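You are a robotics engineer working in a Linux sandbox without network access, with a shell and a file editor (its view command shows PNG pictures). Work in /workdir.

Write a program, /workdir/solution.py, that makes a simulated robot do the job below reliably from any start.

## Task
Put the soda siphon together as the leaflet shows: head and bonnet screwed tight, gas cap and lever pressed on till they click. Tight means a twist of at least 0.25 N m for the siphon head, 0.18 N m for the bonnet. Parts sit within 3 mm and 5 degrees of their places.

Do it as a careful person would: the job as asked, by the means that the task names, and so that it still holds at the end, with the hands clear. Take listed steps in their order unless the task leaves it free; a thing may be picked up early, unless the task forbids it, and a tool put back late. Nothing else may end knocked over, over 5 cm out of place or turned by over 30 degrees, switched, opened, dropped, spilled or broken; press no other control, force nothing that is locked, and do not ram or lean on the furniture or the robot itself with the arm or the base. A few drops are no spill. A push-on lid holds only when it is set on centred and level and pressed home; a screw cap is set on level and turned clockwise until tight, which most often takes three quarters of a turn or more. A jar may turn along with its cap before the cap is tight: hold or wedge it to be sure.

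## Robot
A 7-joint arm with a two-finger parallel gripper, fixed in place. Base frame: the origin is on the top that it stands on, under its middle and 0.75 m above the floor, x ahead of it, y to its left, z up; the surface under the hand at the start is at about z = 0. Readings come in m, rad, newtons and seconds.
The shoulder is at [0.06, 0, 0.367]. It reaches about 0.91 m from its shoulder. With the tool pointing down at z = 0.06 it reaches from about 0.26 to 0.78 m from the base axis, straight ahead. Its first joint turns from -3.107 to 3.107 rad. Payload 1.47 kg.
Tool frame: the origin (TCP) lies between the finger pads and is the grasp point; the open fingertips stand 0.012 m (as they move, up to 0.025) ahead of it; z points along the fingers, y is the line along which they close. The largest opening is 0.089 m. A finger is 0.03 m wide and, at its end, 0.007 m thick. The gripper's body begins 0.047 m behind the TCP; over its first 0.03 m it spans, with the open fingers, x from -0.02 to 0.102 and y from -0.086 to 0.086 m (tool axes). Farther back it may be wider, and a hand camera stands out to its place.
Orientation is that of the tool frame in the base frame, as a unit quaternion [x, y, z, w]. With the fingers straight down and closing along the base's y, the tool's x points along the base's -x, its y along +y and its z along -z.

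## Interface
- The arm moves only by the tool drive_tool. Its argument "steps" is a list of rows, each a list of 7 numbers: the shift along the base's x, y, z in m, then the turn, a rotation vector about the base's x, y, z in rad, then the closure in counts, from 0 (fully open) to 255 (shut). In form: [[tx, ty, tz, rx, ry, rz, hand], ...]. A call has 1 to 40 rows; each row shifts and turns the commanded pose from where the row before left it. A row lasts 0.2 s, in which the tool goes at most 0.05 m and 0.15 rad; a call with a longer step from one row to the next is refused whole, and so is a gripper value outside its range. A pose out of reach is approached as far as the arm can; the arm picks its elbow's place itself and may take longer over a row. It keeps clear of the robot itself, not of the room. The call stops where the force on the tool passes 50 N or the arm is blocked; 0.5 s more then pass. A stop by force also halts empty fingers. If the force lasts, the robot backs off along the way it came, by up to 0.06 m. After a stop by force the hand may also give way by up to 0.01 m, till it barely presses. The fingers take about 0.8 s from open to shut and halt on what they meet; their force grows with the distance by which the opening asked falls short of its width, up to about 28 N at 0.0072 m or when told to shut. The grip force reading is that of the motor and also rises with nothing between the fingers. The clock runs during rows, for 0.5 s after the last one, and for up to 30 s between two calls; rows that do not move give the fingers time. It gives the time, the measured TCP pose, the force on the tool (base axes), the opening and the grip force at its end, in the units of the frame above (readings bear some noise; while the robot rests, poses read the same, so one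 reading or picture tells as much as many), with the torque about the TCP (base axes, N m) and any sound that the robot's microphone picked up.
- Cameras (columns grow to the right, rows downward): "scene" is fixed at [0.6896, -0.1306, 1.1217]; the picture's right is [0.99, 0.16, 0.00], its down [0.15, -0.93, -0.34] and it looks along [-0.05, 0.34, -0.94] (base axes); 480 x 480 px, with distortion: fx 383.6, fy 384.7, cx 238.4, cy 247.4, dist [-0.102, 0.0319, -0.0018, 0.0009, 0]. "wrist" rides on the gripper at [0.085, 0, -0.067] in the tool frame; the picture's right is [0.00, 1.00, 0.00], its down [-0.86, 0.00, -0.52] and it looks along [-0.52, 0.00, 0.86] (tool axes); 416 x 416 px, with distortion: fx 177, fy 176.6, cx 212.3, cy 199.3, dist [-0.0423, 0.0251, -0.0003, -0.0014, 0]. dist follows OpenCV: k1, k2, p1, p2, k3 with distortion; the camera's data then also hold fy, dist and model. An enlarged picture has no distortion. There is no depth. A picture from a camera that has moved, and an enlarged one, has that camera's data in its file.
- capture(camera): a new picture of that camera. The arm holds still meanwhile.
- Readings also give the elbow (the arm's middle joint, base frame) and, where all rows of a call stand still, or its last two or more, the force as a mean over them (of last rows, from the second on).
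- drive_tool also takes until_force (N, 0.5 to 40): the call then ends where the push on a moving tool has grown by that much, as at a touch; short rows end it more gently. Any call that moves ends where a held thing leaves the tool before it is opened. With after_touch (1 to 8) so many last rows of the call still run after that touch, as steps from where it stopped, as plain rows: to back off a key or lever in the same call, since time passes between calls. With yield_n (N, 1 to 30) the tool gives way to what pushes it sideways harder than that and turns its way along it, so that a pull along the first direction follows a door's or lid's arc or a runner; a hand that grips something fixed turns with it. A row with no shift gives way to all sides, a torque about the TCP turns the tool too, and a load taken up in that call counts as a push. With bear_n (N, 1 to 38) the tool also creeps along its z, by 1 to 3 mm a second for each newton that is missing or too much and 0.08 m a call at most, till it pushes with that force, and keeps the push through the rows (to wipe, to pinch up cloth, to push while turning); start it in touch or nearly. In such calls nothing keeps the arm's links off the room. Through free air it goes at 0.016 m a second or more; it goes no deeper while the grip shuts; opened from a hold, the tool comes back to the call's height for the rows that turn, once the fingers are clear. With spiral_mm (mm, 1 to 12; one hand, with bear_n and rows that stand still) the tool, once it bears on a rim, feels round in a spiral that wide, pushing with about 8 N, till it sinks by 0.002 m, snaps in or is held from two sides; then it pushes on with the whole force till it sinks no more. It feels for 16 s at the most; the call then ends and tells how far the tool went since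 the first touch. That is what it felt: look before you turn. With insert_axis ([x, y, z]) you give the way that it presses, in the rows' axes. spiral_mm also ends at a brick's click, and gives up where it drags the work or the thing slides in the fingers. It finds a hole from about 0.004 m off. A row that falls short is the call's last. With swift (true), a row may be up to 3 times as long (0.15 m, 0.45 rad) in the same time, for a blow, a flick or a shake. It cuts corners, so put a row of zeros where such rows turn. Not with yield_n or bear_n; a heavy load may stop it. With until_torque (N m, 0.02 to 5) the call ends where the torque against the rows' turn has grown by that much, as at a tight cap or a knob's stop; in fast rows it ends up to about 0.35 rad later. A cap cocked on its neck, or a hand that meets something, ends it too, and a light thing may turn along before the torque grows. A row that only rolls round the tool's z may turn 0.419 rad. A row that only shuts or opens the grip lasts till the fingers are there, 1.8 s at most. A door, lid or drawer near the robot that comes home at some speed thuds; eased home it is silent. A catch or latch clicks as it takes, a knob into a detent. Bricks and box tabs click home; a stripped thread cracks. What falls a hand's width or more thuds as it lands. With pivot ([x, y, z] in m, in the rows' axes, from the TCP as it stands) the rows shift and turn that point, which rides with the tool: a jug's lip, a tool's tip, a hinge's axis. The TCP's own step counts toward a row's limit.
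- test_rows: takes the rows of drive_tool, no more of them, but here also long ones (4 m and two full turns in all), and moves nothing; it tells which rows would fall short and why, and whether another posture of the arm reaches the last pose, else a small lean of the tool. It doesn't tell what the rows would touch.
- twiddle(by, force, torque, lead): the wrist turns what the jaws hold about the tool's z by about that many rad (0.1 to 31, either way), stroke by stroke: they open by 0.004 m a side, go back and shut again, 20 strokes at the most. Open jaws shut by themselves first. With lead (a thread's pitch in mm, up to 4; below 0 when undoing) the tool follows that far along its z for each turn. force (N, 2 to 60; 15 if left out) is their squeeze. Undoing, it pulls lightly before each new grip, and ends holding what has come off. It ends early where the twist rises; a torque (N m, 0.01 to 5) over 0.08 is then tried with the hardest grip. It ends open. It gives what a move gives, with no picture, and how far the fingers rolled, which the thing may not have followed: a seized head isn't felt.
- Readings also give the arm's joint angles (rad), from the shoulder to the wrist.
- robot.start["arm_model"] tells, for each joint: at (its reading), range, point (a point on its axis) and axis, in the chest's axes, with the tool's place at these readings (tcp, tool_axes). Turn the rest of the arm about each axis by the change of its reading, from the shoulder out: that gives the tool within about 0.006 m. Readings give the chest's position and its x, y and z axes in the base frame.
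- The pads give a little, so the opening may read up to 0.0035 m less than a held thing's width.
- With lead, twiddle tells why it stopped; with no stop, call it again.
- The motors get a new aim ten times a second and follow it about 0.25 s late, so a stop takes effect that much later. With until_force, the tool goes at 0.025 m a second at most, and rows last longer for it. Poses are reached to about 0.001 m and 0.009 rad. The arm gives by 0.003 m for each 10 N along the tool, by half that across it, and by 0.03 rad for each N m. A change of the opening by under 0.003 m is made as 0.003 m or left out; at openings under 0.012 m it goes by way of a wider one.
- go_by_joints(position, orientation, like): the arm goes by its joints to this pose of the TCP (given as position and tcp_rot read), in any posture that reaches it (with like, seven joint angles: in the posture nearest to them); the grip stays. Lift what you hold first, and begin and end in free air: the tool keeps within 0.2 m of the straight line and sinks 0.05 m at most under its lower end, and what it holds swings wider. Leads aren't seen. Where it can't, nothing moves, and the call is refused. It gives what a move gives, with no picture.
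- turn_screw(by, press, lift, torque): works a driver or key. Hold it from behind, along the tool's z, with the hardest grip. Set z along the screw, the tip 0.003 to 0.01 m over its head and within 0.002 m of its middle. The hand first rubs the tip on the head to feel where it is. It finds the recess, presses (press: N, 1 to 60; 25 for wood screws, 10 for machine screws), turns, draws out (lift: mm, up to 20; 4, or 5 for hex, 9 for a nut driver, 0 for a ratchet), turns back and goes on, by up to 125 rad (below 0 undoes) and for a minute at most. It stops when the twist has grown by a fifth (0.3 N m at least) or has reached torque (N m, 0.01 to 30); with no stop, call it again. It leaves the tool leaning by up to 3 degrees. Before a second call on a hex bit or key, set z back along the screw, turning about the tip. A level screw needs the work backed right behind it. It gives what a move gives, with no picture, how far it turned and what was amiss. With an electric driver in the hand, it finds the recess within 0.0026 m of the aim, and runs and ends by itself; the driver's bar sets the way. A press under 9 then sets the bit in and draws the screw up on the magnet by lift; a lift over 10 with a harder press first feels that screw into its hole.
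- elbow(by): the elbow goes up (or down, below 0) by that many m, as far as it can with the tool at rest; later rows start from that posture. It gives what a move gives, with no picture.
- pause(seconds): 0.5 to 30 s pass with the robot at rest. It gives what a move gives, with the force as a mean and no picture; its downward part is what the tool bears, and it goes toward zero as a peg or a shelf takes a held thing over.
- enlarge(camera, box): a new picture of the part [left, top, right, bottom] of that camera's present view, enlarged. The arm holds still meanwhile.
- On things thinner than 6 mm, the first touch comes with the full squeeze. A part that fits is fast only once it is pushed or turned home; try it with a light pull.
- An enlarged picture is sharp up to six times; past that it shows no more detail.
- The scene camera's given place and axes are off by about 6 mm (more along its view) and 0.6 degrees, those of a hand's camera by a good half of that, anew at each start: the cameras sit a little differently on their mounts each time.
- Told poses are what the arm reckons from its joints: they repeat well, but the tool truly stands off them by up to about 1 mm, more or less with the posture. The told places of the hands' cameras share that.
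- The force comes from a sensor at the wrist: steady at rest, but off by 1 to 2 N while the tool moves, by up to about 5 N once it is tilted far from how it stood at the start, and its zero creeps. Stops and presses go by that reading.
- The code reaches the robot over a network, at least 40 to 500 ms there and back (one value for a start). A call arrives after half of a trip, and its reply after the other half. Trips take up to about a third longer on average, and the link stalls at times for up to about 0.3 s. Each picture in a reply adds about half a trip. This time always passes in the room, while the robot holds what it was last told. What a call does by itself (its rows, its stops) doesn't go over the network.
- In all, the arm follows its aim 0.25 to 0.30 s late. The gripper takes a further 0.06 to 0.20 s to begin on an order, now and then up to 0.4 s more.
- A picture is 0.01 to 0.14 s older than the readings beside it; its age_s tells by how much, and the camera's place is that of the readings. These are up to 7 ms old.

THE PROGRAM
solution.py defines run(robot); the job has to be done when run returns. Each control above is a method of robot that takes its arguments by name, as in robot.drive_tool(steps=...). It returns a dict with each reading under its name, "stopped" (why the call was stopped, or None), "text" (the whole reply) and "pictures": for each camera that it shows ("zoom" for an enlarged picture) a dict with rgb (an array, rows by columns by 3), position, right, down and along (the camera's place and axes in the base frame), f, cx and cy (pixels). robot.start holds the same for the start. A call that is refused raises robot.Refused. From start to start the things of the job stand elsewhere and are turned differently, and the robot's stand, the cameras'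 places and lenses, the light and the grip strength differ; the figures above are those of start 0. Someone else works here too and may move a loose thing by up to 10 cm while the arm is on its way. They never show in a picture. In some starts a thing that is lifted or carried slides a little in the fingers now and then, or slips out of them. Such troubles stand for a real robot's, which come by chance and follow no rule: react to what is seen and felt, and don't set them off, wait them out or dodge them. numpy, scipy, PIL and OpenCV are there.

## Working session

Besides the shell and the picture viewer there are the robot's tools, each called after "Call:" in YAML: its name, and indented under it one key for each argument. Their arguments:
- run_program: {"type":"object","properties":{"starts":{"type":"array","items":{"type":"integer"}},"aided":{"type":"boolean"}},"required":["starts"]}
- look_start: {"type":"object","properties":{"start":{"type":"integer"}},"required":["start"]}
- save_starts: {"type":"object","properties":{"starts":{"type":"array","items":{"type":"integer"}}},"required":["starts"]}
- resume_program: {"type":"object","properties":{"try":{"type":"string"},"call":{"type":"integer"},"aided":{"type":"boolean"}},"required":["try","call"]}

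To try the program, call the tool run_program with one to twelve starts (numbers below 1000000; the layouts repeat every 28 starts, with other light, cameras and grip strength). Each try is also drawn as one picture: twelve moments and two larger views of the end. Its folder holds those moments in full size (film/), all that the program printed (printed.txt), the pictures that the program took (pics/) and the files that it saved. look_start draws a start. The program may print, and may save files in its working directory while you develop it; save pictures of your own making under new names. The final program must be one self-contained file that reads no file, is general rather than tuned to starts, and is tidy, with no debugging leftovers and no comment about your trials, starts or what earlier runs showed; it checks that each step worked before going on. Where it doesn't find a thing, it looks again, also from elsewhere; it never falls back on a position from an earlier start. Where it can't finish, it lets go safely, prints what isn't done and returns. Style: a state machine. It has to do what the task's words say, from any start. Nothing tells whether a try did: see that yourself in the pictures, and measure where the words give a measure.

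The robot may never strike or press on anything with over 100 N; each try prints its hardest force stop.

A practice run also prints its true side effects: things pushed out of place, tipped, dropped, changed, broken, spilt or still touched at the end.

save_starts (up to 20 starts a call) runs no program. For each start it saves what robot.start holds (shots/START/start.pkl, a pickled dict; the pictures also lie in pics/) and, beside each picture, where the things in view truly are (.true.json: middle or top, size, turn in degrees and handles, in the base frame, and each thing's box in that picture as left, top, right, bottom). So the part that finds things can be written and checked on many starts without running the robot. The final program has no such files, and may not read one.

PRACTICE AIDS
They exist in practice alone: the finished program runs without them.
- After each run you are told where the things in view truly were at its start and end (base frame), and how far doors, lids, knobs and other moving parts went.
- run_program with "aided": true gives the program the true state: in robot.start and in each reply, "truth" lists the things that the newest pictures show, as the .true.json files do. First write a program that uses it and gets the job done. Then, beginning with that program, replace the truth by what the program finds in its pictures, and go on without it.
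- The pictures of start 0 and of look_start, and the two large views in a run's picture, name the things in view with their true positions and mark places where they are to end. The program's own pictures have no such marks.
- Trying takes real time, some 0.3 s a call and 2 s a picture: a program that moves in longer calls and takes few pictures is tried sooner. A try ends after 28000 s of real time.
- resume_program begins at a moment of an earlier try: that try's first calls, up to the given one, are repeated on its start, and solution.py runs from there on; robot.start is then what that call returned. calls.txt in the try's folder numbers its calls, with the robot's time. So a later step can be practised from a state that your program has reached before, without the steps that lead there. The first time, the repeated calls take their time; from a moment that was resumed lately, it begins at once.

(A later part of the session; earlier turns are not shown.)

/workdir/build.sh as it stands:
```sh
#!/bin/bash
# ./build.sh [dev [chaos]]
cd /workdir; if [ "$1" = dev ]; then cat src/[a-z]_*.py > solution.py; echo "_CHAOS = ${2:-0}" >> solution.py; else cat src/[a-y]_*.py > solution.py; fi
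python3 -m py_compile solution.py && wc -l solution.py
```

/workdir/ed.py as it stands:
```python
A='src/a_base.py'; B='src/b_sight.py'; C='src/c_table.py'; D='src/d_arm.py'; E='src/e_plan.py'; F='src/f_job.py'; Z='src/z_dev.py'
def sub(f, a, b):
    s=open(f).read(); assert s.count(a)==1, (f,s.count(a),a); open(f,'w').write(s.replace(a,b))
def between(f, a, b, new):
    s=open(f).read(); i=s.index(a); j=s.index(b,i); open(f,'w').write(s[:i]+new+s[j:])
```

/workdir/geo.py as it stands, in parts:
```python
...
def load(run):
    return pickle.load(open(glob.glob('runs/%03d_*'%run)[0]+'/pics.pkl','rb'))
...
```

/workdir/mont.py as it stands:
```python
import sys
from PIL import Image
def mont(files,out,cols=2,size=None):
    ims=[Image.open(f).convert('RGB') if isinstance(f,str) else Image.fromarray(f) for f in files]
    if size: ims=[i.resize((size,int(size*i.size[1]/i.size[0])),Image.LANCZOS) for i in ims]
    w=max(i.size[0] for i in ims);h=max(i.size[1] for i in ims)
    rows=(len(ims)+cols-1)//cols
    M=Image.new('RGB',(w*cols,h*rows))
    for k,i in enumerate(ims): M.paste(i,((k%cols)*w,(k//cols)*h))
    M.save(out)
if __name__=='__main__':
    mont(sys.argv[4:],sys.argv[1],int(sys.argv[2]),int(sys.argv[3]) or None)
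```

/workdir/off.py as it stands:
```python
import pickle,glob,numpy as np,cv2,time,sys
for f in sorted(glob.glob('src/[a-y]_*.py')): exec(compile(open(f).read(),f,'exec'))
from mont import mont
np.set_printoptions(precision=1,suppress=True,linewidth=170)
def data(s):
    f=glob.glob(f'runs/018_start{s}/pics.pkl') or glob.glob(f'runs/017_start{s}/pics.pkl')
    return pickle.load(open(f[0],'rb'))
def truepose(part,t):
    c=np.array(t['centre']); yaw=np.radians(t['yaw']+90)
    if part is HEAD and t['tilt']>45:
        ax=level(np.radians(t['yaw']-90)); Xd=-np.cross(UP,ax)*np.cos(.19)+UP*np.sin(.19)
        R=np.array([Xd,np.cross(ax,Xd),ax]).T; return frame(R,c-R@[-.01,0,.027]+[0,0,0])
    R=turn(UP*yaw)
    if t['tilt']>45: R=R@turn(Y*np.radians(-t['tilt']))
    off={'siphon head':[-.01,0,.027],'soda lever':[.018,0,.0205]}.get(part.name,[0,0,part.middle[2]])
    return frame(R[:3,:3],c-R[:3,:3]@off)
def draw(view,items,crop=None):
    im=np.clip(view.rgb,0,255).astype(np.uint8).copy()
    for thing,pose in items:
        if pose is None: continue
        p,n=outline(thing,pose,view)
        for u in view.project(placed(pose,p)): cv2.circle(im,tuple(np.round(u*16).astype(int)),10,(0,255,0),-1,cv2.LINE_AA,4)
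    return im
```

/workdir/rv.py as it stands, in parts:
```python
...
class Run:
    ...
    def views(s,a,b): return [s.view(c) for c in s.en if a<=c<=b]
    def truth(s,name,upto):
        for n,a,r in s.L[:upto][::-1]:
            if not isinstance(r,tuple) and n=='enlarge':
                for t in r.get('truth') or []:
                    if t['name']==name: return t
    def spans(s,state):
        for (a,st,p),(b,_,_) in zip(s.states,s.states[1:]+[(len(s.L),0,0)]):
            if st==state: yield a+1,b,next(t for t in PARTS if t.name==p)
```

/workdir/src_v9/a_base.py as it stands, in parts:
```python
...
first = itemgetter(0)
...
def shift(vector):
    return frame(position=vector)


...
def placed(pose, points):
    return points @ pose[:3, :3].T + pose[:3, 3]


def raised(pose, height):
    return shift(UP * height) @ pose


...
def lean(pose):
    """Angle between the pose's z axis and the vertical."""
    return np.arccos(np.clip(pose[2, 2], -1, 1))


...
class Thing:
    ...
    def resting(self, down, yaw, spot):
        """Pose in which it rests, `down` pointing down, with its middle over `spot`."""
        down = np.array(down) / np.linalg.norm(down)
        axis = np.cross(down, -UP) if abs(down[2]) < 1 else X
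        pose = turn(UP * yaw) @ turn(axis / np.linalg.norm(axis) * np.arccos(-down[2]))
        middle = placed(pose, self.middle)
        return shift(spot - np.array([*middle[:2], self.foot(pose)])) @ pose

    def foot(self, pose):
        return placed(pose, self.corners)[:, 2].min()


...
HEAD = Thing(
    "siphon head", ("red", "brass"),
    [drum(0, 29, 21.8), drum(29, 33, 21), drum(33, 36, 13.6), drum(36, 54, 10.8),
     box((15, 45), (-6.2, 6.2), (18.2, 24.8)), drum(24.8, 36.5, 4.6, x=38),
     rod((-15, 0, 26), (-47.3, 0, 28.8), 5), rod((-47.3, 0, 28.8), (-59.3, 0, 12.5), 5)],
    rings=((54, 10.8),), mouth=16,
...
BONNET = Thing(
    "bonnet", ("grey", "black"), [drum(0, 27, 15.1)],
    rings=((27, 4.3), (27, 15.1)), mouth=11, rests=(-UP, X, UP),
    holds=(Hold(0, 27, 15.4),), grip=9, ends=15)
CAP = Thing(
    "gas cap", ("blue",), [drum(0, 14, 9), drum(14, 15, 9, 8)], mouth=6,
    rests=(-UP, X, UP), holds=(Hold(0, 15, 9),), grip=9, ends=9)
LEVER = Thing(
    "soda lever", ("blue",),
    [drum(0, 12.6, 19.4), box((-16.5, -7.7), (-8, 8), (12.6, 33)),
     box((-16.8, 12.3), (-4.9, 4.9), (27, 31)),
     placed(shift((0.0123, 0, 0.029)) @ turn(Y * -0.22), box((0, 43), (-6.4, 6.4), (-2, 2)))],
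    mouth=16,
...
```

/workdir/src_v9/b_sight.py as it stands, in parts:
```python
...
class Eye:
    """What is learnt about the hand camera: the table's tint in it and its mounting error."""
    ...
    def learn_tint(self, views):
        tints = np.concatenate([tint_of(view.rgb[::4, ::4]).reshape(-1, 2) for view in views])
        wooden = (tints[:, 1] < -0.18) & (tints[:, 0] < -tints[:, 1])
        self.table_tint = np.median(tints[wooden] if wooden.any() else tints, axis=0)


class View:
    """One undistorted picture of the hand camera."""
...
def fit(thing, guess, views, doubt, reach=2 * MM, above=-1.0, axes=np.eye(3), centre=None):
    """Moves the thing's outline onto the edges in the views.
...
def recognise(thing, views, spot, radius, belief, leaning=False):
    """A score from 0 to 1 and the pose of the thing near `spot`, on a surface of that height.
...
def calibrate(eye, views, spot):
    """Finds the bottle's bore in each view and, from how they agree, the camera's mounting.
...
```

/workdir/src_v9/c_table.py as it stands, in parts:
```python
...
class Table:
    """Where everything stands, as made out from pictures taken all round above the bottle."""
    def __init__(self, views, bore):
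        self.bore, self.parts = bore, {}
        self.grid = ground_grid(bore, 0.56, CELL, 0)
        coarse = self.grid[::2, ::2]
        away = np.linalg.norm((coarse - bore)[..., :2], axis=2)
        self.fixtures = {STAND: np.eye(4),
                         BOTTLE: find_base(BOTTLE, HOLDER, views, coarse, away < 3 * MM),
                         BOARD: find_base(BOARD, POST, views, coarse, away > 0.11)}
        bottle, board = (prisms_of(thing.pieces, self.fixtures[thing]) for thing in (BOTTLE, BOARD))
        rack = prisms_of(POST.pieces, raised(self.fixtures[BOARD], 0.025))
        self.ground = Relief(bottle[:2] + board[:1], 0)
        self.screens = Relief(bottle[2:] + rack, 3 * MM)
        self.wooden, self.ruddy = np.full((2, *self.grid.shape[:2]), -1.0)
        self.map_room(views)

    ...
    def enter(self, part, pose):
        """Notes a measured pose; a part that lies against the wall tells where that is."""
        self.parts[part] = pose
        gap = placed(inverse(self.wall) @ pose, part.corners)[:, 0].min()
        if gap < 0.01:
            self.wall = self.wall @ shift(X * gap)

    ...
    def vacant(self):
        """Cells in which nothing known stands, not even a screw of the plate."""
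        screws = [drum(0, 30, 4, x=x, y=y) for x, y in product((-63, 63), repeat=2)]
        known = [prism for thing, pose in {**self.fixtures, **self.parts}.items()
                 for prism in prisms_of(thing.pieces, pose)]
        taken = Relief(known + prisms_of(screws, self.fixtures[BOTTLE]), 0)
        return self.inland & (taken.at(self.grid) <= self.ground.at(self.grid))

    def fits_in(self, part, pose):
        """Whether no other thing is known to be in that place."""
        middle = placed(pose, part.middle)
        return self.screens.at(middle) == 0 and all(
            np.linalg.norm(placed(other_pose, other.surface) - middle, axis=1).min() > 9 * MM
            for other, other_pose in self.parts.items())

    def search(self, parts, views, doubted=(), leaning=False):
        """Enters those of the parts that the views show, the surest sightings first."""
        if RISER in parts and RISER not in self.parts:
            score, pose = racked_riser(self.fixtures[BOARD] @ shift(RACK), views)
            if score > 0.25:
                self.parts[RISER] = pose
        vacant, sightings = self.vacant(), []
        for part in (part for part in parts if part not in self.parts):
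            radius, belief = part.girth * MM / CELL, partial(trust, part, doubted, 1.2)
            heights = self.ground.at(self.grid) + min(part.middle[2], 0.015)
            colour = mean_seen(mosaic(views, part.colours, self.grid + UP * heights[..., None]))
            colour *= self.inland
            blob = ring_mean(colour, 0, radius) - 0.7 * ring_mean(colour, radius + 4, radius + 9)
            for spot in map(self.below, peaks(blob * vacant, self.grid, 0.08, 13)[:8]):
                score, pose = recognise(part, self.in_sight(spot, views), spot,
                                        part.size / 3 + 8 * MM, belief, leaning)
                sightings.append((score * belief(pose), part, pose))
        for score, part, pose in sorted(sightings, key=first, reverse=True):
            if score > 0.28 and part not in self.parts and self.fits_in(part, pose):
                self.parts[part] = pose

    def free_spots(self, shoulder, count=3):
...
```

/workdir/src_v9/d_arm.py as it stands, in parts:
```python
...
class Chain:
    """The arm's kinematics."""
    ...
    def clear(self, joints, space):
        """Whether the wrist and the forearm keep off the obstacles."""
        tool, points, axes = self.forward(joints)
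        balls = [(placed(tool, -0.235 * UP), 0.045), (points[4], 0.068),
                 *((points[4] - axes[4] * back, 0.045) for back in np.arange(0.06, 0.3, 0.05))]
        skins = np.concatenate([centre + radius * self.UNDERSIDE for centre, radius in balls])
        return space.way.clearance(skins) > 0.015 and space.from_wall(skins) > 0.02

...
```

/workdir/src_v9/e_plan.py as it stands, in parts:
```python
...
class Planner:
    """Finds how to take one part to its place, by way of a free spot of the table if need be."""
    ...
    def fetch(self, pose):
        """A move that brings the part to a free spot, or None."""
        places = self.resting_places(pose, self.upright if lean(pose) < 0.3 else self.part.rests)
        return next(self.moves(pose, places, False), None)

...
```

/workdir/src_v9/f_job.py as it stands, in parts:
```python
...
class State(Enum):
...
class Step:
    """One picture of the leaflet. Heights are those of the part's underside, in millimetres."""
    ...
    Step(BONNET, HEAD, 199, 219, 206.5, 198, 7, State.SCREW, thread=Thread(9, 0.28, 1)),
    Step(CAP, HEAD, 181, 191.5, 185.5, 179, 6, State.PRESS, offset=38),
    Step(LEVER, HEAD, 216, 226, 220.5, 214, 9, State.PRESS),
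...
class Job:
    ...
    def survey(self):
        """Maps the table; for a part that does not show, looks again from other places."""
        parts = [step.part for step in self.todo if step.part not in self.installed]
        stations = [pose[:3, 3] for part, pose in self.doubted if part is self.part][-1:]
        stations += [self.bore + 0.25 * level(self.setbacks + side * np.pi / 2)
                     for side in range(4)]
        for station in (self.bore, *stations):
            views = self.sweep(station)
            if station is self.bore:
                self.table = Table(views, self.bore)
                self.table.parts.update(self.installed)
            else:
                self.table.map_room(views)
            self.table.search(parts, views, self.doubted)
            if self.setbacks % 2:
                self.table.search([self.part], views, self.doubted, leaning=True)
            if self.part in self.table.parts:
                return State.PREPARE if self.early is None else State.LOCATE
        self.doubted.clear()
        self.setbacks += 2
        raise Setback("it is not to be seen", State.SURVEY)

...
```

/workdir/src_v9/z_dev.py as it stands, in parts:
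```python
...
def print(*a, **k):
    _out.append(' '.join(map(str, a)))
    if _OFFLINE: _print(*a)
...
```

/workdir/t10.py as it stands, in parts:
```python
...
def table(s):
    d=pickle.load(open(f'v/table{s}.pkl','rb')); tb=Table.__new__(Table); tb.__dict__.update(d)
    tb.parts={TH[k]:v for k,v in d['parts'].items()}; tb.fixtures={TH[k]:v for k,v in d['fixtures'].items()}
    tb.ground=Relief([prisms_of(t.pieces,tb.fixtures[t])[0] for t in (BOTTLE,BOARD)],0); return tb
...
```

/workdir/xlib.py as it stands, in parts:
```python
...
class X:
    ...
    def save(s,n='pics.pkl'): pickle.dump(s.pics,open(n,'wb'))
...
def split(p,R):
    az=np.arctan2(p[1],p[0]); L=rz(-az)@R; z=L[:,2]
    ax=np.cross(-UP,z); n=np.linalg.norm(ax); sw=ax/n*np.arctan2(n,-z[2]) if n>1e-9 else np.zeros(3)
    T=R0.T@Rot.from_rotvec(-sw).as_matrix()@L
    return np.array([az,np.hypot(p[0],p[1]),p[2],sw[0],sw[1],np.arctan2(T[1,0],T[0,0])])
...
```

```bash
cd /workdir && cat > e19.py <<'E'
from ed import *
sub(C,'''        self.bore, self.parts = bore, {}
''','''        self.bore, self.parts = bore, {}
        self.sightings, self.unsure = [], []
''')
sub(C,'''        """Enters those of the parts that the views show, the surest sightings first."""
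''','''        """Looks for the parts that are missing or unsure, and enters the best sightings so far."""
        while self.unsure:
            del self.parts[self.unsure.pop()]
''')
sub(C,'''        vacant, sightings = self.vacant(), []
''','''        vacant = self.vacant()
''')
sub(C,'''                sightings.append((score * belief(pose), part, pose))
        for score, part, pose in sorted(sightings, key=first, reverse=True):
            if score > 0.28 and part not in self.parts and self.fits_in(part, pose):
                self.parts[part] = pose
''','''                self.sightings.append((score * belief(pose), part, pose))
        for score, part, pose in sorted(self.sightings, key=first, reverse=True):
            if score > 0.28 and part not in self.parts and self.fits_in(part, pose):
                self.parts[part] = pose
                if score < 0.55:
                    self.unsure.append(part)
''')
sub(F,'''        """Maps the table; for a part that does not show, looks again from other places."""''',
'''        """Maps the table; for a part that does not show clearly, looks again from other places."""''')
sub(F,'''            if self.part in self.table.parts:
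                return State.PREPARE if self.early is None else State.LOCATE
        self.doubted.clear()
''','''            if self.part in self.table.parts and self.part not in self.table.unsure:
                break
        if self.part in self.table.parts:
            return State.PREPARE if self.early is None else State.LOCATE
        self.doubted.clear()
''')
sub(F,'Step(CAP, HEAD, 181, 191.5, 185.5, 179, 6,','Step(CAP, HEAD, 181, 191.5, 186.5, 179, 6,')
E
python3 e19.py && ./build.sh dev && awk 'length>100' src/[a-y]*.py
```

```text
2002 solution.py
```

Call:
run_program:
  starts: [65,80,79,82,83,84,85,86,87,88]
  aided: true

```text
start 65: the program ran to its end; ended at 990 s after 584 calls; force stops 0; side effects: none; picture: runs/037_start65/film.png
truly, at the start (base frame, m): riser tube middle [0.662, 0.257, 0.101], turned -121.0 degrees; neck seal middle [0.815, 0.226, 0.004], turned -40.0 degrees; valve spring middle [0.71, 0.129, 0.011], turned -78.0 degrees; valve pin middle [0.443, -0.048, 0.026], turned 15.0 degrees; siphon head middle [0.284, -0.186, 0.02], turned -169.0 degrees; bonnet middle [0.156, -0.083, 0.014], turned 57.0 degrees; gas cap middle [0.383, 0.137, 0.008], turned -57.0 degrees; soda lever middle [0.25, 0.025, 0.02], turned -92.0 degrees; siphon bottle middle [0.456, 0.039, 0.088], turned -135.0 degrees
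truly, at the end (base frame, m): valve pin middle [0.456, 0.039, 0.22], turned 21.0 degrees; siphon head middle [0.447, 0.042, 0.182], turned -109.0 degrees; bonnet middle [0.456, 0.039, 0.212], turned -31.0 degrees; gas cap middle [0.492, 0.027, 0.189], turned -80.0 degrees; soda lever middle [0.472, 0.033, 0.236], turned -109.0 degrees; siphon bottle middle [0.456, 0.039, 0.088], turned -134.0 degrees; peg board middle [0.62, 0.218, 0.084], turned -121.0 degrees
The siphon is put together.
calls 584 t=990 cpu 48

start 80: the program ran to its end; ended at 1196 s after 682 calls; force stops 0; side effects: none; picture: runs/037_start80/film.png
truly, at the start (base frame, m): riser tube middle [0.247, 0.271, 0.101], turned -14.0 degrees; neck seal middle [0.329, 0.121, 0.004], turned 147.0 degrees; valve pin middle [0.639, 0.114, 0.021], turned 119.0 degrees; siphon head middle [0.698, 0.272, 0.02], turned 78.0 degrees; bonnet middle [0.807, 0.172, 0.014], turned 99.0 degrees; gas cap middle [0.587, -0.01, 0.008], turned 155.0 degrees; soda lever middle [0.809, 0.312, 0.02], turned 68.0 degrees; siphon bottle middle [0.5, 0.245, 0.088], turned 0.0 degrees; peg board middle [0.297, 0.244, 0.084], turned -14.0 degrees
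truly, at the end (base frame, m): valve pin middle [0.501, 0.245, 0.22], turned -30.0 degrees; siphon head middle [0.491, 0.244, 0.182], turned -87.0 degrees; bonnet middle [0.5, 0.245, 0.212], turned -51.0 degrees; gas cap middle [0.538, 0.247, 0.189], turned 156.0 degrees; soda lever middle [0.518, 0.246, 0.236], turned -86.0 degrees; siphon bottle middle [0.5, 0.245, 0.088], turned 0.0 degrees; peg board middle [0.296, 0.243, 0.084], turned -14.0 degrees; leaflet middle [0.808, 0.514, 0.133], turned 5.0 degrees
valve spring, LOCATE: it is not where it was seen
neck seal, PLACE: a move was cut short (stopped in row 2: the held thing left the tool; the commanded pose is 
neck seal, PLACE: a move was cut short (stopped in row 2: the held thing left the tool; the commanded pose is 
bonnet, PICK: it has been moved
bonnet, LOCATE: it is not where it was seen
The siphon is put together.
calls 682 t=1196 cpu 108

start 79: the program ran to its end; ended at 1019 s after 578 calls; force stops 0; side effects: none; picture: runs/037_start79/film.png
truly, at the start (base frame, m): riser tube middle [0.18, 0.176, 0.101], turned 24.0 degrees; neck seal middle [0.57, 0.25, 0.004], turned -61.0 degrees; valve pin middle [0.35, 0.364, 0.021], turned 151.0 degrees; siphon head middle [0.556, 0.355, 0.02], turned -52.0 degrees; bonnet middle [0.443, 0.181, 0.014], turned -132.0 degrees; gas cap middle [0.608, 0.192, 0.008], turned 127.0 degrees; soda lever middle [0.674, 0.207, 0.02], turned -13.0 degrees; siphon bottle middle [0.45, 0.295, 0.088], turned 0.0 degrees; peg board middle [0.236, 0.185, 0.084], turned 24.0 degrees
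truly, at the end (base frame, m): valve pin middle [0.45, 0.295, 0.22], turned -139.0 degrees; siphon head middle [0.458, 0.297, 0.182], turned 100.0 degrees; bonnet middle [0.449, 0.295, 0.212], turned -174.0 degrees; gas cap middle [0.412, 0.289, 0.189], turned -49.0 degrees; soda lever middle [0.432, 0.292, 0.236], turned 100.0 degrees; siphon bottle middle [0.449, 0.295, 0.088], turned 0.0 degrees; peg board middle [0.235, 0.185, 0.084], turned 25.0 degrees; leaflet middle [0.604, 0.577, 0.133], turned 14.0 degrees
The siphon is put together.
calls 578 t=1019 cpu 57

start 82: the program ran to its end; ended at 1152 s after 614 calls; force stops 0; side effects: none; picture: runs/037_start82/film.png
truly, at the start (base frame, m): riser tube middle [0.221, 0.453, 0.101], turned -25.0 degrees; neck seal middle [0.141, 0.222, 0.004], turned 174.0 degrees; valve spring middle [0.186, 0.385, 0.006], turned -34.0 degrees; valve pin middle [0.226, 0.22, 0.021], turned 147.0 degrees; siphon head middle [0.591, 0.226, 0.02], turned 126.0 degrees; bonnet middle [0.811, 0.18, 0.014], turned 41.0 degrees; gas cap middle [0.544, 0.34, 0.008], turned 47.0 degrees; soda lever middle [0.721, 0.218, 0.02], turned 43.0 degrees; peg board middle [0.265, 0.415, 0.084], turned -25.0 degrees; gas cartridge box middle [0.03, 0.645, 0.036], turned 6.0 degrees
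truly, at the end (base frame, m): valve pin middle [0.45, 0.294, 0.22], turned -20.0 degrees; siphon head middle [0.441, 0.293, 0.182], turned -78.0 degrees; bonnet middle [0.45, 0.295, 0.212], turned -1.0 degrees; gas cap middle [0.487, 0.303, 0.189], turned 46.0 degrees; soda lever middle [0.467, 0.299, 0.236], turned -78.0 degrees; siphon bottle middle [0.45, 0.295, 0.088], turned 1.0 degrees; peg board middle [0.265, 0.415, 0.084], turned -25.0 degrees; leaflet middle [0.756, 0.531, 0.133], turned -18.0 degrees
bonnet, PICK: it has been moved
bonnet, LOCATE: it is not where it was seen
The siphon is put together.
calls 614 t=1152 cpu 61

start 83: the program ran to its end; ended at 959 s after 473 calls; force stops 0; side effects: none; picture: runs/037_start83/film.png
truly, at the start (base frame, m): riser tube middle [0.176, 0.453, 0.101], turned -6.0 degrees; neck seal middle [0.333, 0.285, 0.004], turned 36.0 degrees; valve pin middle [0.451, 0.416, 0.021], turned -162.0 degrees; siphon head middle [0.636, 0.374, 0.02], turned -4.0 degrees; bonnet middle [0.341, 0.199, 0.014], turned 31.0 degrees; gas cap middle [0.717, 0.198, 0.008], turned 84.0 degrees; soda lever middle [0.818, 0.346, 0.02], turned -116.0 degrees; peg board middle [0.229, 0.432, 0.084], turned -6.0 degrees; siphon bottle middle [0.45, 0.295, 0.088], turned 0.0 degrees; gas cartridge box middle [0.03, 0.645, 0.036], turned 6.0 degrees
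truly, at the end (base frame, m): valve pin middle [0.45, 0.295, 0.22], turned -33.0 degrees; siphon head middle [0.459, 0.297, 0.182], turned 102.0 degrees; bonnet middle [0.45, 0.295, 0.212], turned 36.0 degrees; gas cap middle [0.413, 0.287, 0.189], turned -83.0 degrees; soda lever middle [0.433, 0.292, 0.236], turned 102.0 degrees; siphon bottle middle [0.45, 0.295, 0.088], turned 1.0 degrees; peg board middle [0.229, 0.432, 0.084], turned -5.0 degrees; leaflet middle [0.749, 0.56, 0.133], turned -7.0 degrees
The siphon is put together.
calls 473 t=958 cpu 47

start 84: the program ran to its end; ended at 1224 s after 681 calls; force stops 0; side effects: none; picture: runs/037_start84/film.png
truly, at the start (base frame, m): riser tube middle [0.315, 0.29, 0.101], turned -7.0 degrees; neck seal middle [0.579, 0.115, 0.004], turned 138.0 degrees; valve spring middle [0.441, 0.172, 0.011], turned -113.0 degrees; valve pin middle [0.429, 0.402, 0.021], turned 144.0 degrees; siphon head middle [0.71, 0.13, 0.02], turned -153.0 degrees; bonnet middle [0.802, 0.273, 0.014], turned -157.0 degrees; gas cap middle [0.585, 0.454, 0.008], turned -168.0 degrees; soda lever middle [0.858, 0.196, 0.02], turned 85.0 degrees; peg board middle [0.368, 0.269, 0.084], turned -7.0 degrees
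truly, at the end (base frame, m): valve pin middle [0.6, 0.295, 0.22], turned -32.0 degrees; siphon head middle [0.609, 0.296, 0.182], turned 95.0 degrees; bonnet middle [0.6, 0.295, 0.212], turned -169.0 degrees; gas cap middle [0.562, 0.291, 0.189], turned 17.0 degrees; soda lever middle [0.582, 0.293, 0.236], turned 96.0 degrees; siphon bottle middle [0.6, 0.295, 0.088], turned 2.0 degrees; peg board middle [0.368, 0.269, 0.084], turned -7.0 degrees
riser tube, PLACE: a move was cut short (the held thing left the tool; the commanded pose is now the measured 
soda lever, PLACE: a move was cut short (the held thing left the tool; the commanded pose is now the measured 
soda lever, SET_DOWN: a move was cut short (the held thing left the tool; the commanded pose is now the measur
The siphon is put together.
calls 681 t=1224 cpu 100

start 85: the program ran to its end; ended at 1223 s after 632 calls; force stops 0; side effects: none; picture: runs/037_start85/film.png
truly, at the start (base frame, m): riser tube middle [0.69, -0.371, 0.101], turned -164.0 degrees; neck seal middle [0.372, -0.443, 0.004], turned -144.0 degrees; valve spring middle [0.723, -0.232, 0.011], turned 90.0 degrees; valve pin middle [0.342, -0.18, 0.021], turned -112.0 degrees; siphon head middle [0.271, -0.337, 0.02], turned 83.0 degrees; bonnet middle [0.42, -0.17, 0.014], turned 51.0 degrees; gas cap middle [0.448, -0.064, 0.008], turned 107.0 degrees; soda lever middle [0.091, -0.306, 0.02], turned -136.0 degrees
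truly, at the end (base frame, m): valve pin middle [0.45, -0.296, 0.22], turned -125.0 degrees; siphon head middle [0.453, -0.304, 0.182], turned 22.0 degrees; bonnet middle [0.45, -0.295, 0.212], turned -15.0 degrees; gas cap middle [0.435, -0.26, 0.189], turned -97.0 degrees; soda lever middle [0.443, -0.279, 0.236], turned 22.0 degrees; siphon bottle middle [0.45, -0.295, 0.088], turned -179.0 degrees; peg board middle [0.633, -0.372, 0.084], turned -164.0 degrees
siphon head, SET_DOWN: a move was cut short (the held thing left the tool; the commanded pose is now the measu
gas cap, PLACE: a move was cut short (the held thing left the tool; the commanded pose is now the measured one
The siphon is put together.
calls 632 t=1223 cpu 203

start 86: the program ran to its end; ended at 1107 s after 519 calls; force stops 0; side effects: none; picture: runs/037_start86/film.png
truly, at the start (base frame, m): riser tube middle [0.62, 0.233, 0.101], turned -148.0 degrees; neck seal middle [0.457, 0.277, 0.004], turned 122.0 degrees; valve spring middle [0.477, 0.352, 0.011], turned 73.0 degrees; valve pin middle [0.613, 0.371, 0.021], turned 57.0 degrees; siphon head middle [0.317, 0.281, 0.02], turned -72.0 degrees; bonnet middle [0.264, 0.049, 0.014], turned -92.0 degrees; gas cap middle [0.305, -0.169, 0.008], turned 10.0 degrees; soda lever middle [0.176, -0.081, 0.02], turned -177.0 degrees; siphon bottle middle [0.385, 0.11, 0.088], turned -135.0 degrees
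truly, at the end (base frame, m): valve pin middle [0.385, 0.109, 0.22], turned -170.0 degrees; siphon head middle [0.394, 0.108, 0.182], turned 79.0 degrees; bonnet middle [0.385, 0.109, 0.212], turned 111.0 degrees; gas cap middle [0.348, 0.117, 0.189], turned -179.0 degrees; soda lever middle [0.367, 0.113, 0.236], turned 79.0 degrees; siphon bottle middle [0.385, 0.109, 0.088], turned -135.0 degrees; peg board middle [0.565, 0.216, 0.084], turned -148.0 degrees
The siphon is put together.
calls 519 t=1106 cpu 49

start 87: the program ran to its end; ended at 979 s after 491 calls; force stops 0; side effects: none; picture: runs/037_start87/film.png
truly, at the start (base frame, m): riser tube middle [0.256, 0.459, 0.101], turned -6.0 degrees; neck seal middle [0.499, 0.179, 0.004], turned 87.0 degrees; valve spring middle [0.456, 0.197, 0.011], turned 117.0 degrees; valve pin middle [0.335, 0.212, 0.021], turned -62.0 degrees; siphon head middle [0.643, 0.377, 0.02], turned 133.0 degrees; bonnet middle [0.589, 0.176, 0.014], turned 131.0 degrees; gas cap middle [0.57, 0.231, 0.008], turned 82.0 degrees; soda lever middle [0.735, 0.252, 0.02], turned 65.0 degrees; peg board middle [0.309, 0.439, 0.084], turned -6.0 degrees; siphon bottle middle [0.45, 0.295, 0.088], turned 0.0 degrees
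truly, at the end (base frame, m): valve pin middle [0.45, 0.295, 0.22], turned 39.0 degrees; siphon head middle [0.459, 0.297, 0.182], turned 101.0 degrees; bonnet middle [0.45, 0.295, 0.212], turned 87.0 degrees; gas cap middle [0.413, 0.288, 0.189], turned -86.0 degrees; soda lever middle [0.433, 0.292, 0.236], turned 101.0 degrees; siphon bottle middle [0.45, 0.295, 0.088], turned 0.0 degrees; peg board middle [0.309, 0.439, 0.084], turned -5.0 degrees
The siphon is put together.
calls 491 t=979 cpu 48

start 88: the program ran to its end; ended at 1027 s after 540 calls; force stops 0; side effects: none; picture: runs/037_start88/film.png
truly, at the start (base frame, m): riser tube middle [0.656, -0.268, 0.101], turned -152.0 degrees; neck seal middle [0.464, -0.287, 0.004], turned 104.0 degrees; valve spring middle [0.587, -0.422, 0.011], turned 158.0 degrees; valve pin middle [0.583, -0.154, 0.021], turned -125.0 degrees; siphon head middle [0.013, -0.325, 0.02], turned 116.0 degrees; bonnet middle [0.211, -0.434, 0.014], turned -157.0 degrees; gas cap middle [0.484, -0.175, 0.008], turned 168.0 degrees; soda lever middle [0.121, -0.364, 0.02], turned 27.0 degrees; leaflet middle [0.086, -0.604, 0.133], turned 178.0 degrees; siphon bottle middle [0.35, -0.295, 0.088], turned 180.0 degrees
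truly, at the end (base frame, m): valve pin middle [0.349, -0.295, 0.22], turned 40.0 degrees; siphon head middle [0.352, -0.303, 0.182], turned 18.0 degrees; bonnet middle [0.349, -0.295, 0.212], turned 124.0 degrees; gas cap middle [0.337, -0.259, 0.189], turned -84.0 degrees; soda lever middle [0.344, -0.278, 0.236], turned 18.0 degrees; siphon bottle middle [0.349, -0.295, 0.088], turned 180.0 degrees; peg board middle [0.6, -0.281, 0.084], turned -152.0 degrees; leaflet middle [0.086, -0.604, 0.133], turned 178.0 degrees
neck seal, PLACE: a move was cut short (stopped in row 1: the held thing left the tool; the commanded pose is 
neck seal, PLACE: a move was cut short (stopped in row 1: the held thing left the tool; the commanded pose is 
The siphon is put together.
calls 540 t=1027 cpu 74
```

```bash
cd /workdir && cp -r src src_v10 && cat t28.py | head -20; cat > t56.py <<'E'
from off import *
import json
from PIL import Image
P='runs/035_start65/pics'; eye=Eye()
def V(n):
    d=json.load(open(f'{P}/{n:03d}_zoom.json')); d['rgb']=np.array(Image.open(f'{P}/{n:03d}_zoom.png').convert('RGB')); return View(d,eye)
NS=sorted(int(f.split('/')[-1].split('_')[0]) for f in glob.glob(P+'/*_zoom.png'))
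eye.learn_tint([V(2),V(6)])
bore=calibrate(eye,[V(n) for n in (10,12,15,17,38,40,43,45)],np.array([.456,.039,.17]))
def sweeps():
    out=[];cur=[]
    for n in NS:
        if n<417: continue
        d=json.load(open(f'{P}/{n:03d}_zoom.json'))
        if d['position'][2]>0.46:
            cur.append(n)
            if len(cur)==12: out.append(cur);cur=[]
        else: cur=[]
    return out
if __name__=='__main__':
    print(bore*1000,eye.mount_error*1000)
    vs=[V(n) for n in (547,786,619,453)]
    for x,y in ((.11,-.07),(.1,-.08),(.1,-.06)):
        s,p=recognise(BONNET,vs[:3],np.array([x,y,0]),0.02,lambda p:1)
        print(s,placed(p,BONNET.middle)*1000,p[:3,2])
    np.save('b65.npy',p)
    for s in sweeps(): print(s[0],np.mean([V(n).told[:3,3] for n in s[::3]],axis=0)*1000)
E
python3 t56.py
```

```text
from t25 import *
def chain(tb,ch,p,pose):
    st=next(s for s in STEPS if s.part is p); base=at_height(shift(tb.bore),0)
    old=dict(tb.parts); wall=tb.wall
    for s in STEPS[:STEPS.index(st)]: tb.parts[s.part]=base@shift((s.offset*MM,0,s.seat*MM))
    seat=base@shift((st.offset*MM,0,max(st.seat,st.deepest)*MM)); goals=[seat@turn(UP*a) for a in (np.arange(12)*np.pi/6 if p is not LEVER else [0])]
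    t0=time.time(); w=''
    for k in range(4):
        tb.enter(p,pose); m=Planner(p,tb,ch).plan(pose,goals,1.58*st.inside)
        if m is None: w+=' FAIL'; break
        tl=lambda P:round(np.degrees(np.pi-lean(P@m.grip)))
        w+=f' {tl(pose)}>{tl(m.goal)} w{m.width*1000:.0f}'+('' if m.final else ('L' if lean(m.goal)>.6 else 'T' if lean(m.goal)>.1 else 'S')+'^'*round(p.foot(m.goal)/.009))
        if m.final: break
        pose=raised(m.goal,-p.foot(m.goal)) if not .4<lean(m.goal)<.6 else p.resting(-UP,heading(m.goal[:3,0]),m.goal[:3,3]*[1,1,0])
    tb.parts=old; tb.wall=wall
    return f'{p.name[-4:]}{w} {time.time()-t0:.0f}s'
def setup(name):
    r=Run(name); a,b,p=next(r.spans('survey')); v=r.views(a,b)[:12]; tb=Table(v,bore_of(r)); tb.search(PARTS,v); return r,tb,Chain(r.start)
if __name__=='__main__':
  for name in sys.argv[1:]:
[455.3  38.6 170. ] [-1.3 -0.3  0.2 -2.9 -3.6  1.6]
0.0 [ 0.   0.  13.5] [0. 0. 1.]
0.0 [ 0.   0.  13.5] [0. 0. 1.]
0.0 [ 0.   0.  13.5] [0. 0. 1.]
417 [455.4  38.3 489.2]
442 [455.4  39.  488.9]
467 [455.   38.7 488.9]
485 [638.3  44.5 489.1]
502 [310.7 124.8 489. ]
519 [ 419.8 -208.7  488.9]
537 [639.8   2.5 489.2]
560 [455.1  38.6 488.8]
578 [639.   31.7 489. ]
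595 [ 295.  -152.3  489.2]
613 [ 626.8 -121.1  489. ]
630 [597.3 219.2 489.1]
647 [266.1 202.1 489.1]
673 [454.9  38.3 489.1]
690 [638.3  40.7 489.2]
718 [454.9  39.1 489.2]
742 [455.1  38.8 489.1]
760 [639.1  33.9 489.2]
776 [607.9 190.6 489.2]
793 [291.1 226.8 489. ]
812 [ 299.2 -145.2  488.8]
829 [ 619.5 -150.   488.8]
```

```bash
cd /workdir && cat > t57.py <<'E'
from t56 import *
vs=[V(n) for n in (547,786,619)]
best=[]
for x in np.arange(.085,.125,.008):
  for y in np.arange(-.095,-.055,.008):
    if np.hypot(x,y)<.12 or np.hypot(x,y)>.135: continue
    for yaw in np.arange(0,3.14,.35):
        p,s=fit(BONNET,BONNET.resting(X,yaw,np.array([x,y,0])),vs,(5e-3,5e-3,1e-3,.06,.06,.2),3e-3); best.append((s,p))
best.sort(key=first,reverse=True)
for s,p in best[:3]: print(round(s,2),placed(p,BONNET.middle)*1000,p[:3,2]*100)
p=best[0][1]; p=raised(p,-BONNET.foot(p))
tb=Table([V(n) for n in sweeps()[0]],bore); start,_=pickle.load(open('runs/037_start65/log.pkl','rb')); ch=Chain(start)
for d in (0,.01,.02,.03):
    q=shift(X*d)@p; tb.enter(BONNET,q); t0=time.time(); m=Planner(BONNET,tb,ch).fetch(q)
    print(d,m and (np.degrees(np.pi-lean(q@m.grip)),m.width,(q@m.grip)[:3,3]*1000),round(time.time()-t0))
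E
python3 t57.py
```

```text
0.62 [ 87.5 -84.3  15.3] [-10.   99.5  -2.1]
0.59 [ 88.2 -86.3  15.5] [-26.7  95.9  -9.8]
0.56 [ 88.8 -85.9  16. ] [-22.5  96.9 -10.1]
0 None 1
0.01 None 0
0.02 None 0
0.03 (np.float64(39.09821464553367), np.float64(0.027), array([146.7, -80.9,  32.6])) 0
```

```bash
cd /workdir
./build.sh dev 0.2
```

```text
2002 solution.py
```

Call:
run_program:
  starts: [89,90,91,92,93,94,95,96]
  aided: true

```text
start 89: the program ran to its end; ended at 1068 s after 615 calls; force stops 0; side effects: none; picture: runs/038_start89/film.png
truly, at the start (base frame, m): riser tube middle [0.291, 0.119, 0.101], turned 31.0 degrees; neck seal middle [0.357, 0.287, 0.004], turned -110.0 degrees; valve spring middle [0.655, 0.035, 0.011], turned -103.0 degrees; valve pin middle [0.619, 0.05, 0.021], turned -75.0 degrees; siphon head middle [0.615, 0.322, 0.02], turned 99.0 degrees; bonnet middle [0.482, 0.129, 0.014], turned 43.0 degrees; gas cap middle [0.53, 0.034, 0.008], turned -109.0 degrees; soda lever middle [0.736, 0.349, 0.02], turned -30.0 degrees; peg board middle [0.346, 0.134, 0.084], turned 31.0 degrees; siphon bottle middle [0.6, 0.195, 0.088], turned 0.0 degrees
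truly, at the end (base frame, m): valve pin middle [0.6, 0.196, 0.22], turned -25.0 degrees; siphon head middle [0.609, 0.194, 0.182], turned 83.0 degrees; bonnet middle [0.6, 0.195, 0.212], turned 37.0 degrees; gas cap middle [0.562, 0.2, 0.189], turned 99.0 degrees; soda lever middle [0.582, 0.198, 0.236], turned 83.0 degrees; siphon bottle middle [0.6, 0.195, 0.088], turned 0.0 degrees; peg board middle [0.346, 0.134, 0.084], turned 31.0 degrees; leaflet middle [0.796, 0.534, 0.133], turned 1.0 degrees
gas cap, PLACE: a move was cut short (the held thing left the tool; the commanded pose is now the measured one
gas cap, SET_DOWN: a move was cut short (the held thing left the tool; the commanded pose is now the measured 
soda lever, PLACE: a move was cut short (stopped in row 2: the held thing left the tool; the commanded pose is
The siphon is put together.
calls 615 t=1067 cpu 81

start 90: the program ran to its end; ended at 2498 s after 1302 calls; force stops 0; side effects: none; picture: runs/038_start90/film.png
truly, at the start (base frame, m): riser tube middle [0.329, 0.187, 0.101], turned -33.0 degrees; neck seal middle [0.713, 0.263, 0.004], turned 141.0 degrees; valve spring middle [0.53, 0.124, 0.011], turned 106.0 degrees; valve pin middle [0.254, 0.296, 0.021], turned 165.0 degrees; siphon head middle [0.591, 0.111, 0.02], turned 83.0 degrees; bonnet middle [0.828, 0.171, 0.014], turned -89.0 degrees; gas cap middle [0.723, 0.182, 0.008], turned 41.0 degrees; soda lever middle [0.71, 0.04, 0.02], turned -176.0 degrees; peg board middle [0.367, 0.145, 0.084], turned -33.0 degrees; siphon bottle middle [0.6, 0.245, 0.088], turned 0.0 degrees
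truly, at the end (base frame, m): siphon head middle [0.609, 0.245, 0.182], turned 89.0 degrees; bonnet middle [0.6, 0.245, 0.212], turned 138.0 degrees; gas cap middle [0.562, 0.245, 0.189], turned -139.0 degrees; soda lever middle [0.57, 0.25, 0.225], turned 83.0 degrees; siphon bottle middle [0.6, 0.245, 0.088], turned 1.0 degrees; leaflet middle [0.838, 0.492, 0.133], turned -9.0 degrees; peg board middle [0.367, 0.144, 0.084], turned -33.0 degrees; gas cartridge box middle [0.18, 0.595, 0.036], turned 6.0 degrees
riser tube, PLACE: it has slipped out of the fingers
siphon head, SET_DOWN: a move was cut short (the held thing left the tool)
bonnet, PLACE: a move was cut short (the held thing left the tool)
bonnet, CHECK: it is not home; off by [-0.3  0.1  5.1] mm
soda lever, PLACE: a move was cut short (the held thing left the tool)
soda lever, CHECK: it is not in its place
soda lever, LOCATE: it is not where it was seen
soda lever, LOCATE: it is not where it was seen
soda lever, LOCATE: it is not where it was seen
soda lever, LOCATE: it is not where it was seen
soda lever, LOCATE: it is not where it was seen
soda lever, LOCATE: it is not where it was seen
soda lever, LOCATE: it is not where it was seen
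soda lever, LOCATE: it is not where it was seen
Not done: soda lever
calls 1302 t=2497 cpu 1101

start 91: the program ran to its end; ended at 1009 s after 593 calls; force stops 0; side effects: none; picture: runs/038_start91/film.png
truly, at the start (base frame, m): riser tube middle [0.22, 0.201, 0.101], turned -20.0 degrees; neck seal middle [0.366, 0.411, 0.004], turned -147.0 degrees; valve spring middle [0.584, 0.313, 0.011], turned -2.0 degrees; valve pin middle [0.184, 0.284, 0.021], turned -109.0 degrees; siphon head middle [0.727, 0.245, 0.02], turned 12.0 degrees; bonnet middle [0.639, 0.126, 0.014], turned 1.0 degrees; gas cap middle [0.82, 0.266, 0.008], turned 159.0 degrees; soda lever middle [0.469, 0.027, 0.02], turned 62.0 degrees; peg board middle [0.266, 0.168, 0.084], turned -20.0 degrees; siphon bottle middle [0.5, 0.195, 0.088], turned 0.0 degrees; gas cartridge box middle [0.08, 0.545, 0.036], turned 6.0 degrees
truly, at the end (base frame, m): valve pin middle [0.5, 0.194, 0.22], turned 94.0 degrees; siphon head middle [0.509, 0.194, 0.182], turned 88.0 degrees; bonnet middle [0.5, 0.195, 0.212], turned -42.0 degrees; gas cap middle [0.462, 0.196, 0.189], turned 75.0 degrees; soda lever middle [0.482, 0.195, 0.236], turned 87.0 degrees; siphon bottle middle [0.5, 0.195, 0.088], turned 0.0 degrees; peg board middle [0.266, 0.168, 0.084], turned -20.0 degrees; leaflet middle [0.698, 0.53, 0.133], turned 3.0 degrees
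valve spring, PLACE: a move was cut short (the held thing left the tool)
soda lever, PLACE: a move was cut short (the held thing left the tool)
soda lever, CHECK: it is not in its place
The siphon is put together.
calls 593 t=1009 cpu 76

start 92: the program ran to its end; ended at 954 s after 524 calls; force stops 0; side effects: none; picture: runs/038_start92/film.png
truly, at the start (base frame, m): riser tube middle [0.274, 0.112, 0.101], turned 14.0 degrees; neck seal middle [0.524, -0.034, 0.004], turned 100.0 degrees; valve spring middle [0.455, 0.076, 0.011], turned 113.0 degrees; valve pin middle [0.363, 0.297, 0.021], turned 57.0 degrees; siphon head middle [0.742, 0.186, 0.02], turned -137.0 degrees; bonnet middle [0.55, 0.296, 0.014], turned 143.0 degrees; gas cap middle [0.534, 0.047, 0.008], turned -94.0 degrees; soda lever middle [0.66, 0.071, 0.02], turned -142.0 degrees; gas cartridge box middle [0.13, 0.545, 0.036], turned 6.0 degrees; peg board middle [0.331, 0.111, 0.084], turned 14.0 degrees; siphon bottle middle [0.55, 0.195, 0.088], turned 0.0 degrees
truly, at the end (base frame, m): valve pin middle [0.549, 0.195, 0.22], turned -160.0 degrees; siphon head middle [0.559, 0.195, 0.182], turned 86.0 degrees; bonnet middle [0.549, 0.195, 0.212], turned -4.0 degrees; gas cap middle [0.511, 0.198, 0.189], turned 80.0 degrees; soda lever middle [0.532, 0.196, 0.236], turned 86.0 degrees; siphon bottle middle [0.549, 0.195, 0.088], turned 0.0 degrees; peg board middle [0.331, 0.111, 0.084], turned 15.0 degrees
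riser tube, PLACE: a move was cut short (the held thing left the tool; the commanded pose is now the measured 
The siphon is put together.
calls 524 t=954 cpu 75

start 93: the program ran to its end; ended at 1535 s after 920 calls; force stops 0; side effects: none; picture: runs/038_start93/film.png
truly, at the start (base frame, m): riser tube middle [0.662, 0.257, 0.101], turned -121.0 degrees; neck seal middle [0.815, 0.226, 0.004], turned -40.0 degrees; valve spring middle [0.71, 0.129, 0.011], turned -78.0 degrees; siphon head middle [0.284, -0.186, 0.02], turned -169.0 degrees; bonnet middle [0.156, -0.083, 0.014], turned 57.0 degrees; gas cap middle [0.383, 0.137, 0.008], turned -57.0 degrees; soda lever middle [0.25, 0.025, 0.02], turned -92.0 degrees; peg board middle [0.621, 0.218, 0.084], turned -121.0 degrees; siphon bottle middle [0.456, 0.039, 0.088], turned -135.0 degrees
truly, at the end (base frame, m): valve pin middle [0.455, 0.039, 0.22], turned 148.0 degrees; siphon head middle [0.448, 0.042, 0.182], turned -113.0 degrees; bonnet middle [0.456, 0.039, 0.212], turned -100.0 degrees; gas cap middle [0.491, 0.024, 0.189], turned 56.0 degrees; soda lever middle [0.472, 0.031, 0.236], turned -114.0 degrees; siphon bottle middle [0.456, 0.039, 0.088], turned -136.0 degrees; peg board middle [0.621, 0.218, 0.084], turned -121.0 degrees
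neck seal, SET_DOWN: a move was cut short (the held thing left the tool)
valve pin, PLACE: a move was cut short (the held thing left the tool)
gas cap, PLACE: a move was cut short (the held thing left the tool)
gas cap, PICK: it has been moved
gas cap, LOCATE: it is not where it was seen
soda lever, PLACE: a move was cut short (the held thing left the tool)
The siphon is put together.
calls 920 t=1534 cpu 151

start 94: the program ran to its end; ended at 1088 s after 604 calls; force stops 0; side effects: none; picture: runs/038_start94/film.png
truly, at the start (base frame, m): riser tube middle [0.157, 0.287, 0.101], turned -11.0 degrees; neck seal middle [0.403, 0.437, 0.004], turned 164.0 degrees; valve spring middle [0.171, 0.402, 0.011], turned -15.0 degrees; valve pin middle [0.436, 0.161, 0.021], turned 80.0 degrees; siphon head middle [0.595, 0.315, 0.02], turned 66.0 degrees; bonnet middle [0.684, 0.358, 0.014], turned 171.0 degrees; gas cap middle [0.553, 0.426, 0.008], turned 30.0 degrees; soda lever middle [0.552, 0.146, 0.02], turned -152.0 degrees; peg board middle [0.208, 0.262, 0.084], turned -11.0 degrees; siphon bottle middle [0.45, 0.295, 0.088], turned 0.0 degrees
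truly, at the end (base frame, m): valve pin middle [0.449, 0.295, 0.22], turned 27.0 degrees; siphon head middle [0.459, 0.296, 0.182], turned 101.0 degrees; bonnet middle [0.45, 0.295, 0.212], turned 152.0 degrees; gas cap middle [0.413, 0.287, 0.189], turned -135.0 degrees; soda lever middle [0.432, 0.291, 0.236], turned 102.0 degrees; siphon bottle middle [0.45, 0.295, 0.088], turned 0.0 degrees; peg board middle [0.208, 0.261, 0.084], turned -11.0 degrees
riser tube, PLACE: a move was cut short (the held thing left the tool; the commanded pose is now the measured 
riser tube, PLACE: a move was cut short (stopped in row 3: the held thing left the tool; the commanded pose is
valve spring, PICK: the fingers shut to 8.0 mm
The siphon is put together.
calls 604 t=1088 cpu 111

start 95: the program ran to its end; ended at 1256 s after 696 calls; force stops 0; side effects: none; picture: runs/038_start95/film.png
truly, at the start (base frame, m): riser tube middle [0.676, 0.332, 0.101], turned -170.0 degrees; neck seal middle [0.729, 0.429, 0.004], turned 33.0 degrees; valve spring middle [0.498, 0.281, 0.006], turned -137.0 degrees; valve pin middle [0.4, 0.167, 0.021], turned 2.0 degrees; siphon head middle [0.473, -0.002, 0.02], turned -46.0 degrees; bonnet middle [0.313, -0.028, 0.014], turned 164.0 degrees; gas cap middle [0.586, 0.068, 0.008], turned 29.0 degrees; soda lever middle [0.269, 0.108, 0.02], turned -180.0 degrees; siphon bottle middle [0.527, 0.18, 0.088], turned -135.0 degrees; peg board middle [0.619, 0.337, 0.084], turned -170.0 degrees
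truly, at the end (base frame, m): valve pin middle [0.527, 0.18, 0.22], turned -76.0 degrees; siphon head middle [0.536, 0.18, 0.182], turned 89.0 degrees; bonnet middle [0.527, 0.18, 0.212], turned 139.0 degrees; gas cap middle [0.489, 0.181, 0.189], turned -150.0 degrees; soda lever middle [0.509, 0.18, 0.236], turned 90.0 degrees; siphon bottle middle [0.527, 0.18, 0.088], turned -134.0 degrees; peg board middle [0.619, 0.336, 0.084], turned -171.0 degrees; leaflet middle [0.598, -0.202, 0.133], turned -139.0 degrees
riser tube, PLACE: it found no way there; nothing moved
riser tube, PLACE: a move was cut short (the held thing left the tool)
siphon head, PLACE: a move was cut short (the held thing left the tool)
siphon head, CHECK: it is not home; off by [-1.2  0.6  3.9] mm
valve pin, PLACE: a move was cut short (the held thing left the tool)
soda lever, PLACE: a move was cut short (the held thing left the tool)
The siphon is put together.
calls 696 t=1256 cpu 123

start 96: the program ran to its end; ended at 899 s after 484 calls; force stops 0; side effects: none; picture: runs/038_start96/film.png
truly, at the start (base frame, m): riser tube middle [0.753, -0.193, 0.101], turned -180.0 degrees; neck seal middle [0.355, -0.073, 0.004], turned 43.0 degrees; valve spring middle [0.606, -0.208, 0.011], turned -113.0 degrees; valve pin middle [0.482, 0.012, 0.021], turned -58.0 degrees; siphon head middle [0.396, 0.033, 0.02], turned -6.0 degrees; bonnet middle [0.303, -0.277, 0.014], turned -83.0 degrees; gas cap middle [0.15, -0.302, 0.008], turned -161.0 degrees; soda lever middle [0.349, -0.151, 0.02], turned -177.0 degrees; leaflet middle [0.302, -0.454, 0.133], turned -177.0 degrees
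truly, at the end (base frame, m): valve pin middle [0.5, -0.145, 0.22], turned 15.0 degrees; siphon head middle [0.506, -0.151, 0.182], turned 46.0 degrees; bonnet middle [0.5, -0.145, 0.212], turned -138.0 degrees; gas cap middle [0.472, -0.119, 0.189], turned 30.0 degrees; soda lever middle [0.487, -0.133, 0.236], turned 48.0 degrees; siphon bottle middle [0.5, -0.145, 0.088], turned -179.0 degrees; peg board middle [0.697, -0.178, 0.084], turned -180.0 degrees; leaflet middle [0.302, -0.454, 0.133], turned -177.0 degrees
The siphon is put together.
calls 484 t=899 cpu 51
```

```bash
cd /workdir && cat t41.py; grep -n "CHAOS\|check soda" runs/038_start90/dev.txt | cut -c1-170; python3 - <<'E'
from rv import *
r=Run('038_start90')
a,b,p=[s for s in r.spans('check') if s[2] is LEVER][0]
mont([np.uint8(v.rgb) for v in r.views(a,b)],'m.png',3,400); print(r.truth('soda lever',b))
E
```

```text
import pickle,glob,re,sys,numpy as np
np.set_printoptions(precision=0,suppress=True,linewidth=170)
n=0
for d in sorted(sum((glob.glob(f'runs/{a}_start*') for a in sys.argv[1:]),[])):
    try: s,L=pickle.load(open(d+'/log.pkl','rb'))
    except Exception: continue
    txt=open(d+'/dev.txt').read(); n+=1
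    st=[(int(a),b,c) for a,b,c in re.findall(r'^\[(\d+) t=\d+\] (\w+) (.*)$',txt,re.M)]
    if 'CHAOS' in txt: continue
    for i,(nm,k,r) in enumerate(L):
        if isinstance(r,tuple): continue
        if 'left the tool' in str(r.get('stopped')) or 'thud' in str(r.get('heard')):
            a,state,part=[x for x in st if x[0]<=i][-1]
            if state in('press','tamp','let_go') : continue
            m=re.findall(r'\[%d t=\d+\] %s.*\n(?:.*\n)*?.*?%s \[(.*?)\]'%(a,state,part),txt)
            tr=[t for _,_,rr in L[i:i+12] if not isinstance(rr,tuple) for t in rr.get('truth') or [] if t['name']==part]
            end=np.array(tr[-1]['centre'])*1000 if tr else None
            p=np.array(r['position'])*1000
            print(d[5:],i+1,nm[:5],state,part,'tool',p,'heard',r.get('heard'),'->',end,'' if end is None else round(np.hypot(*(end-p)[:2])))
print(n)
17:    CHAOS drop at [600.9 244.6 377.7]
46:    CHAOS drop at [554.1  26.   70.3]
121:    CHAOS drop at [647.1  89.  194. ]
178:    CHAOS drop at [600.1 244.3 347.7]
181:[472 t=930] check soda lever
183:    check soda lever sup 0.28 moved [-1.4  0.4 -0.6] yaw -2.9 err [15.9  4.8 11. ] lean 0.0/47 yaw -28.6
{'name': 'soda lever', 'centre': [0.57, 0.25, 0.225], 'size': [0.039, 0.075, 0.041], 'yaw': 83.0, 'tilt': 47, 'foot_top_z': [0.182, 0.268]}
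```

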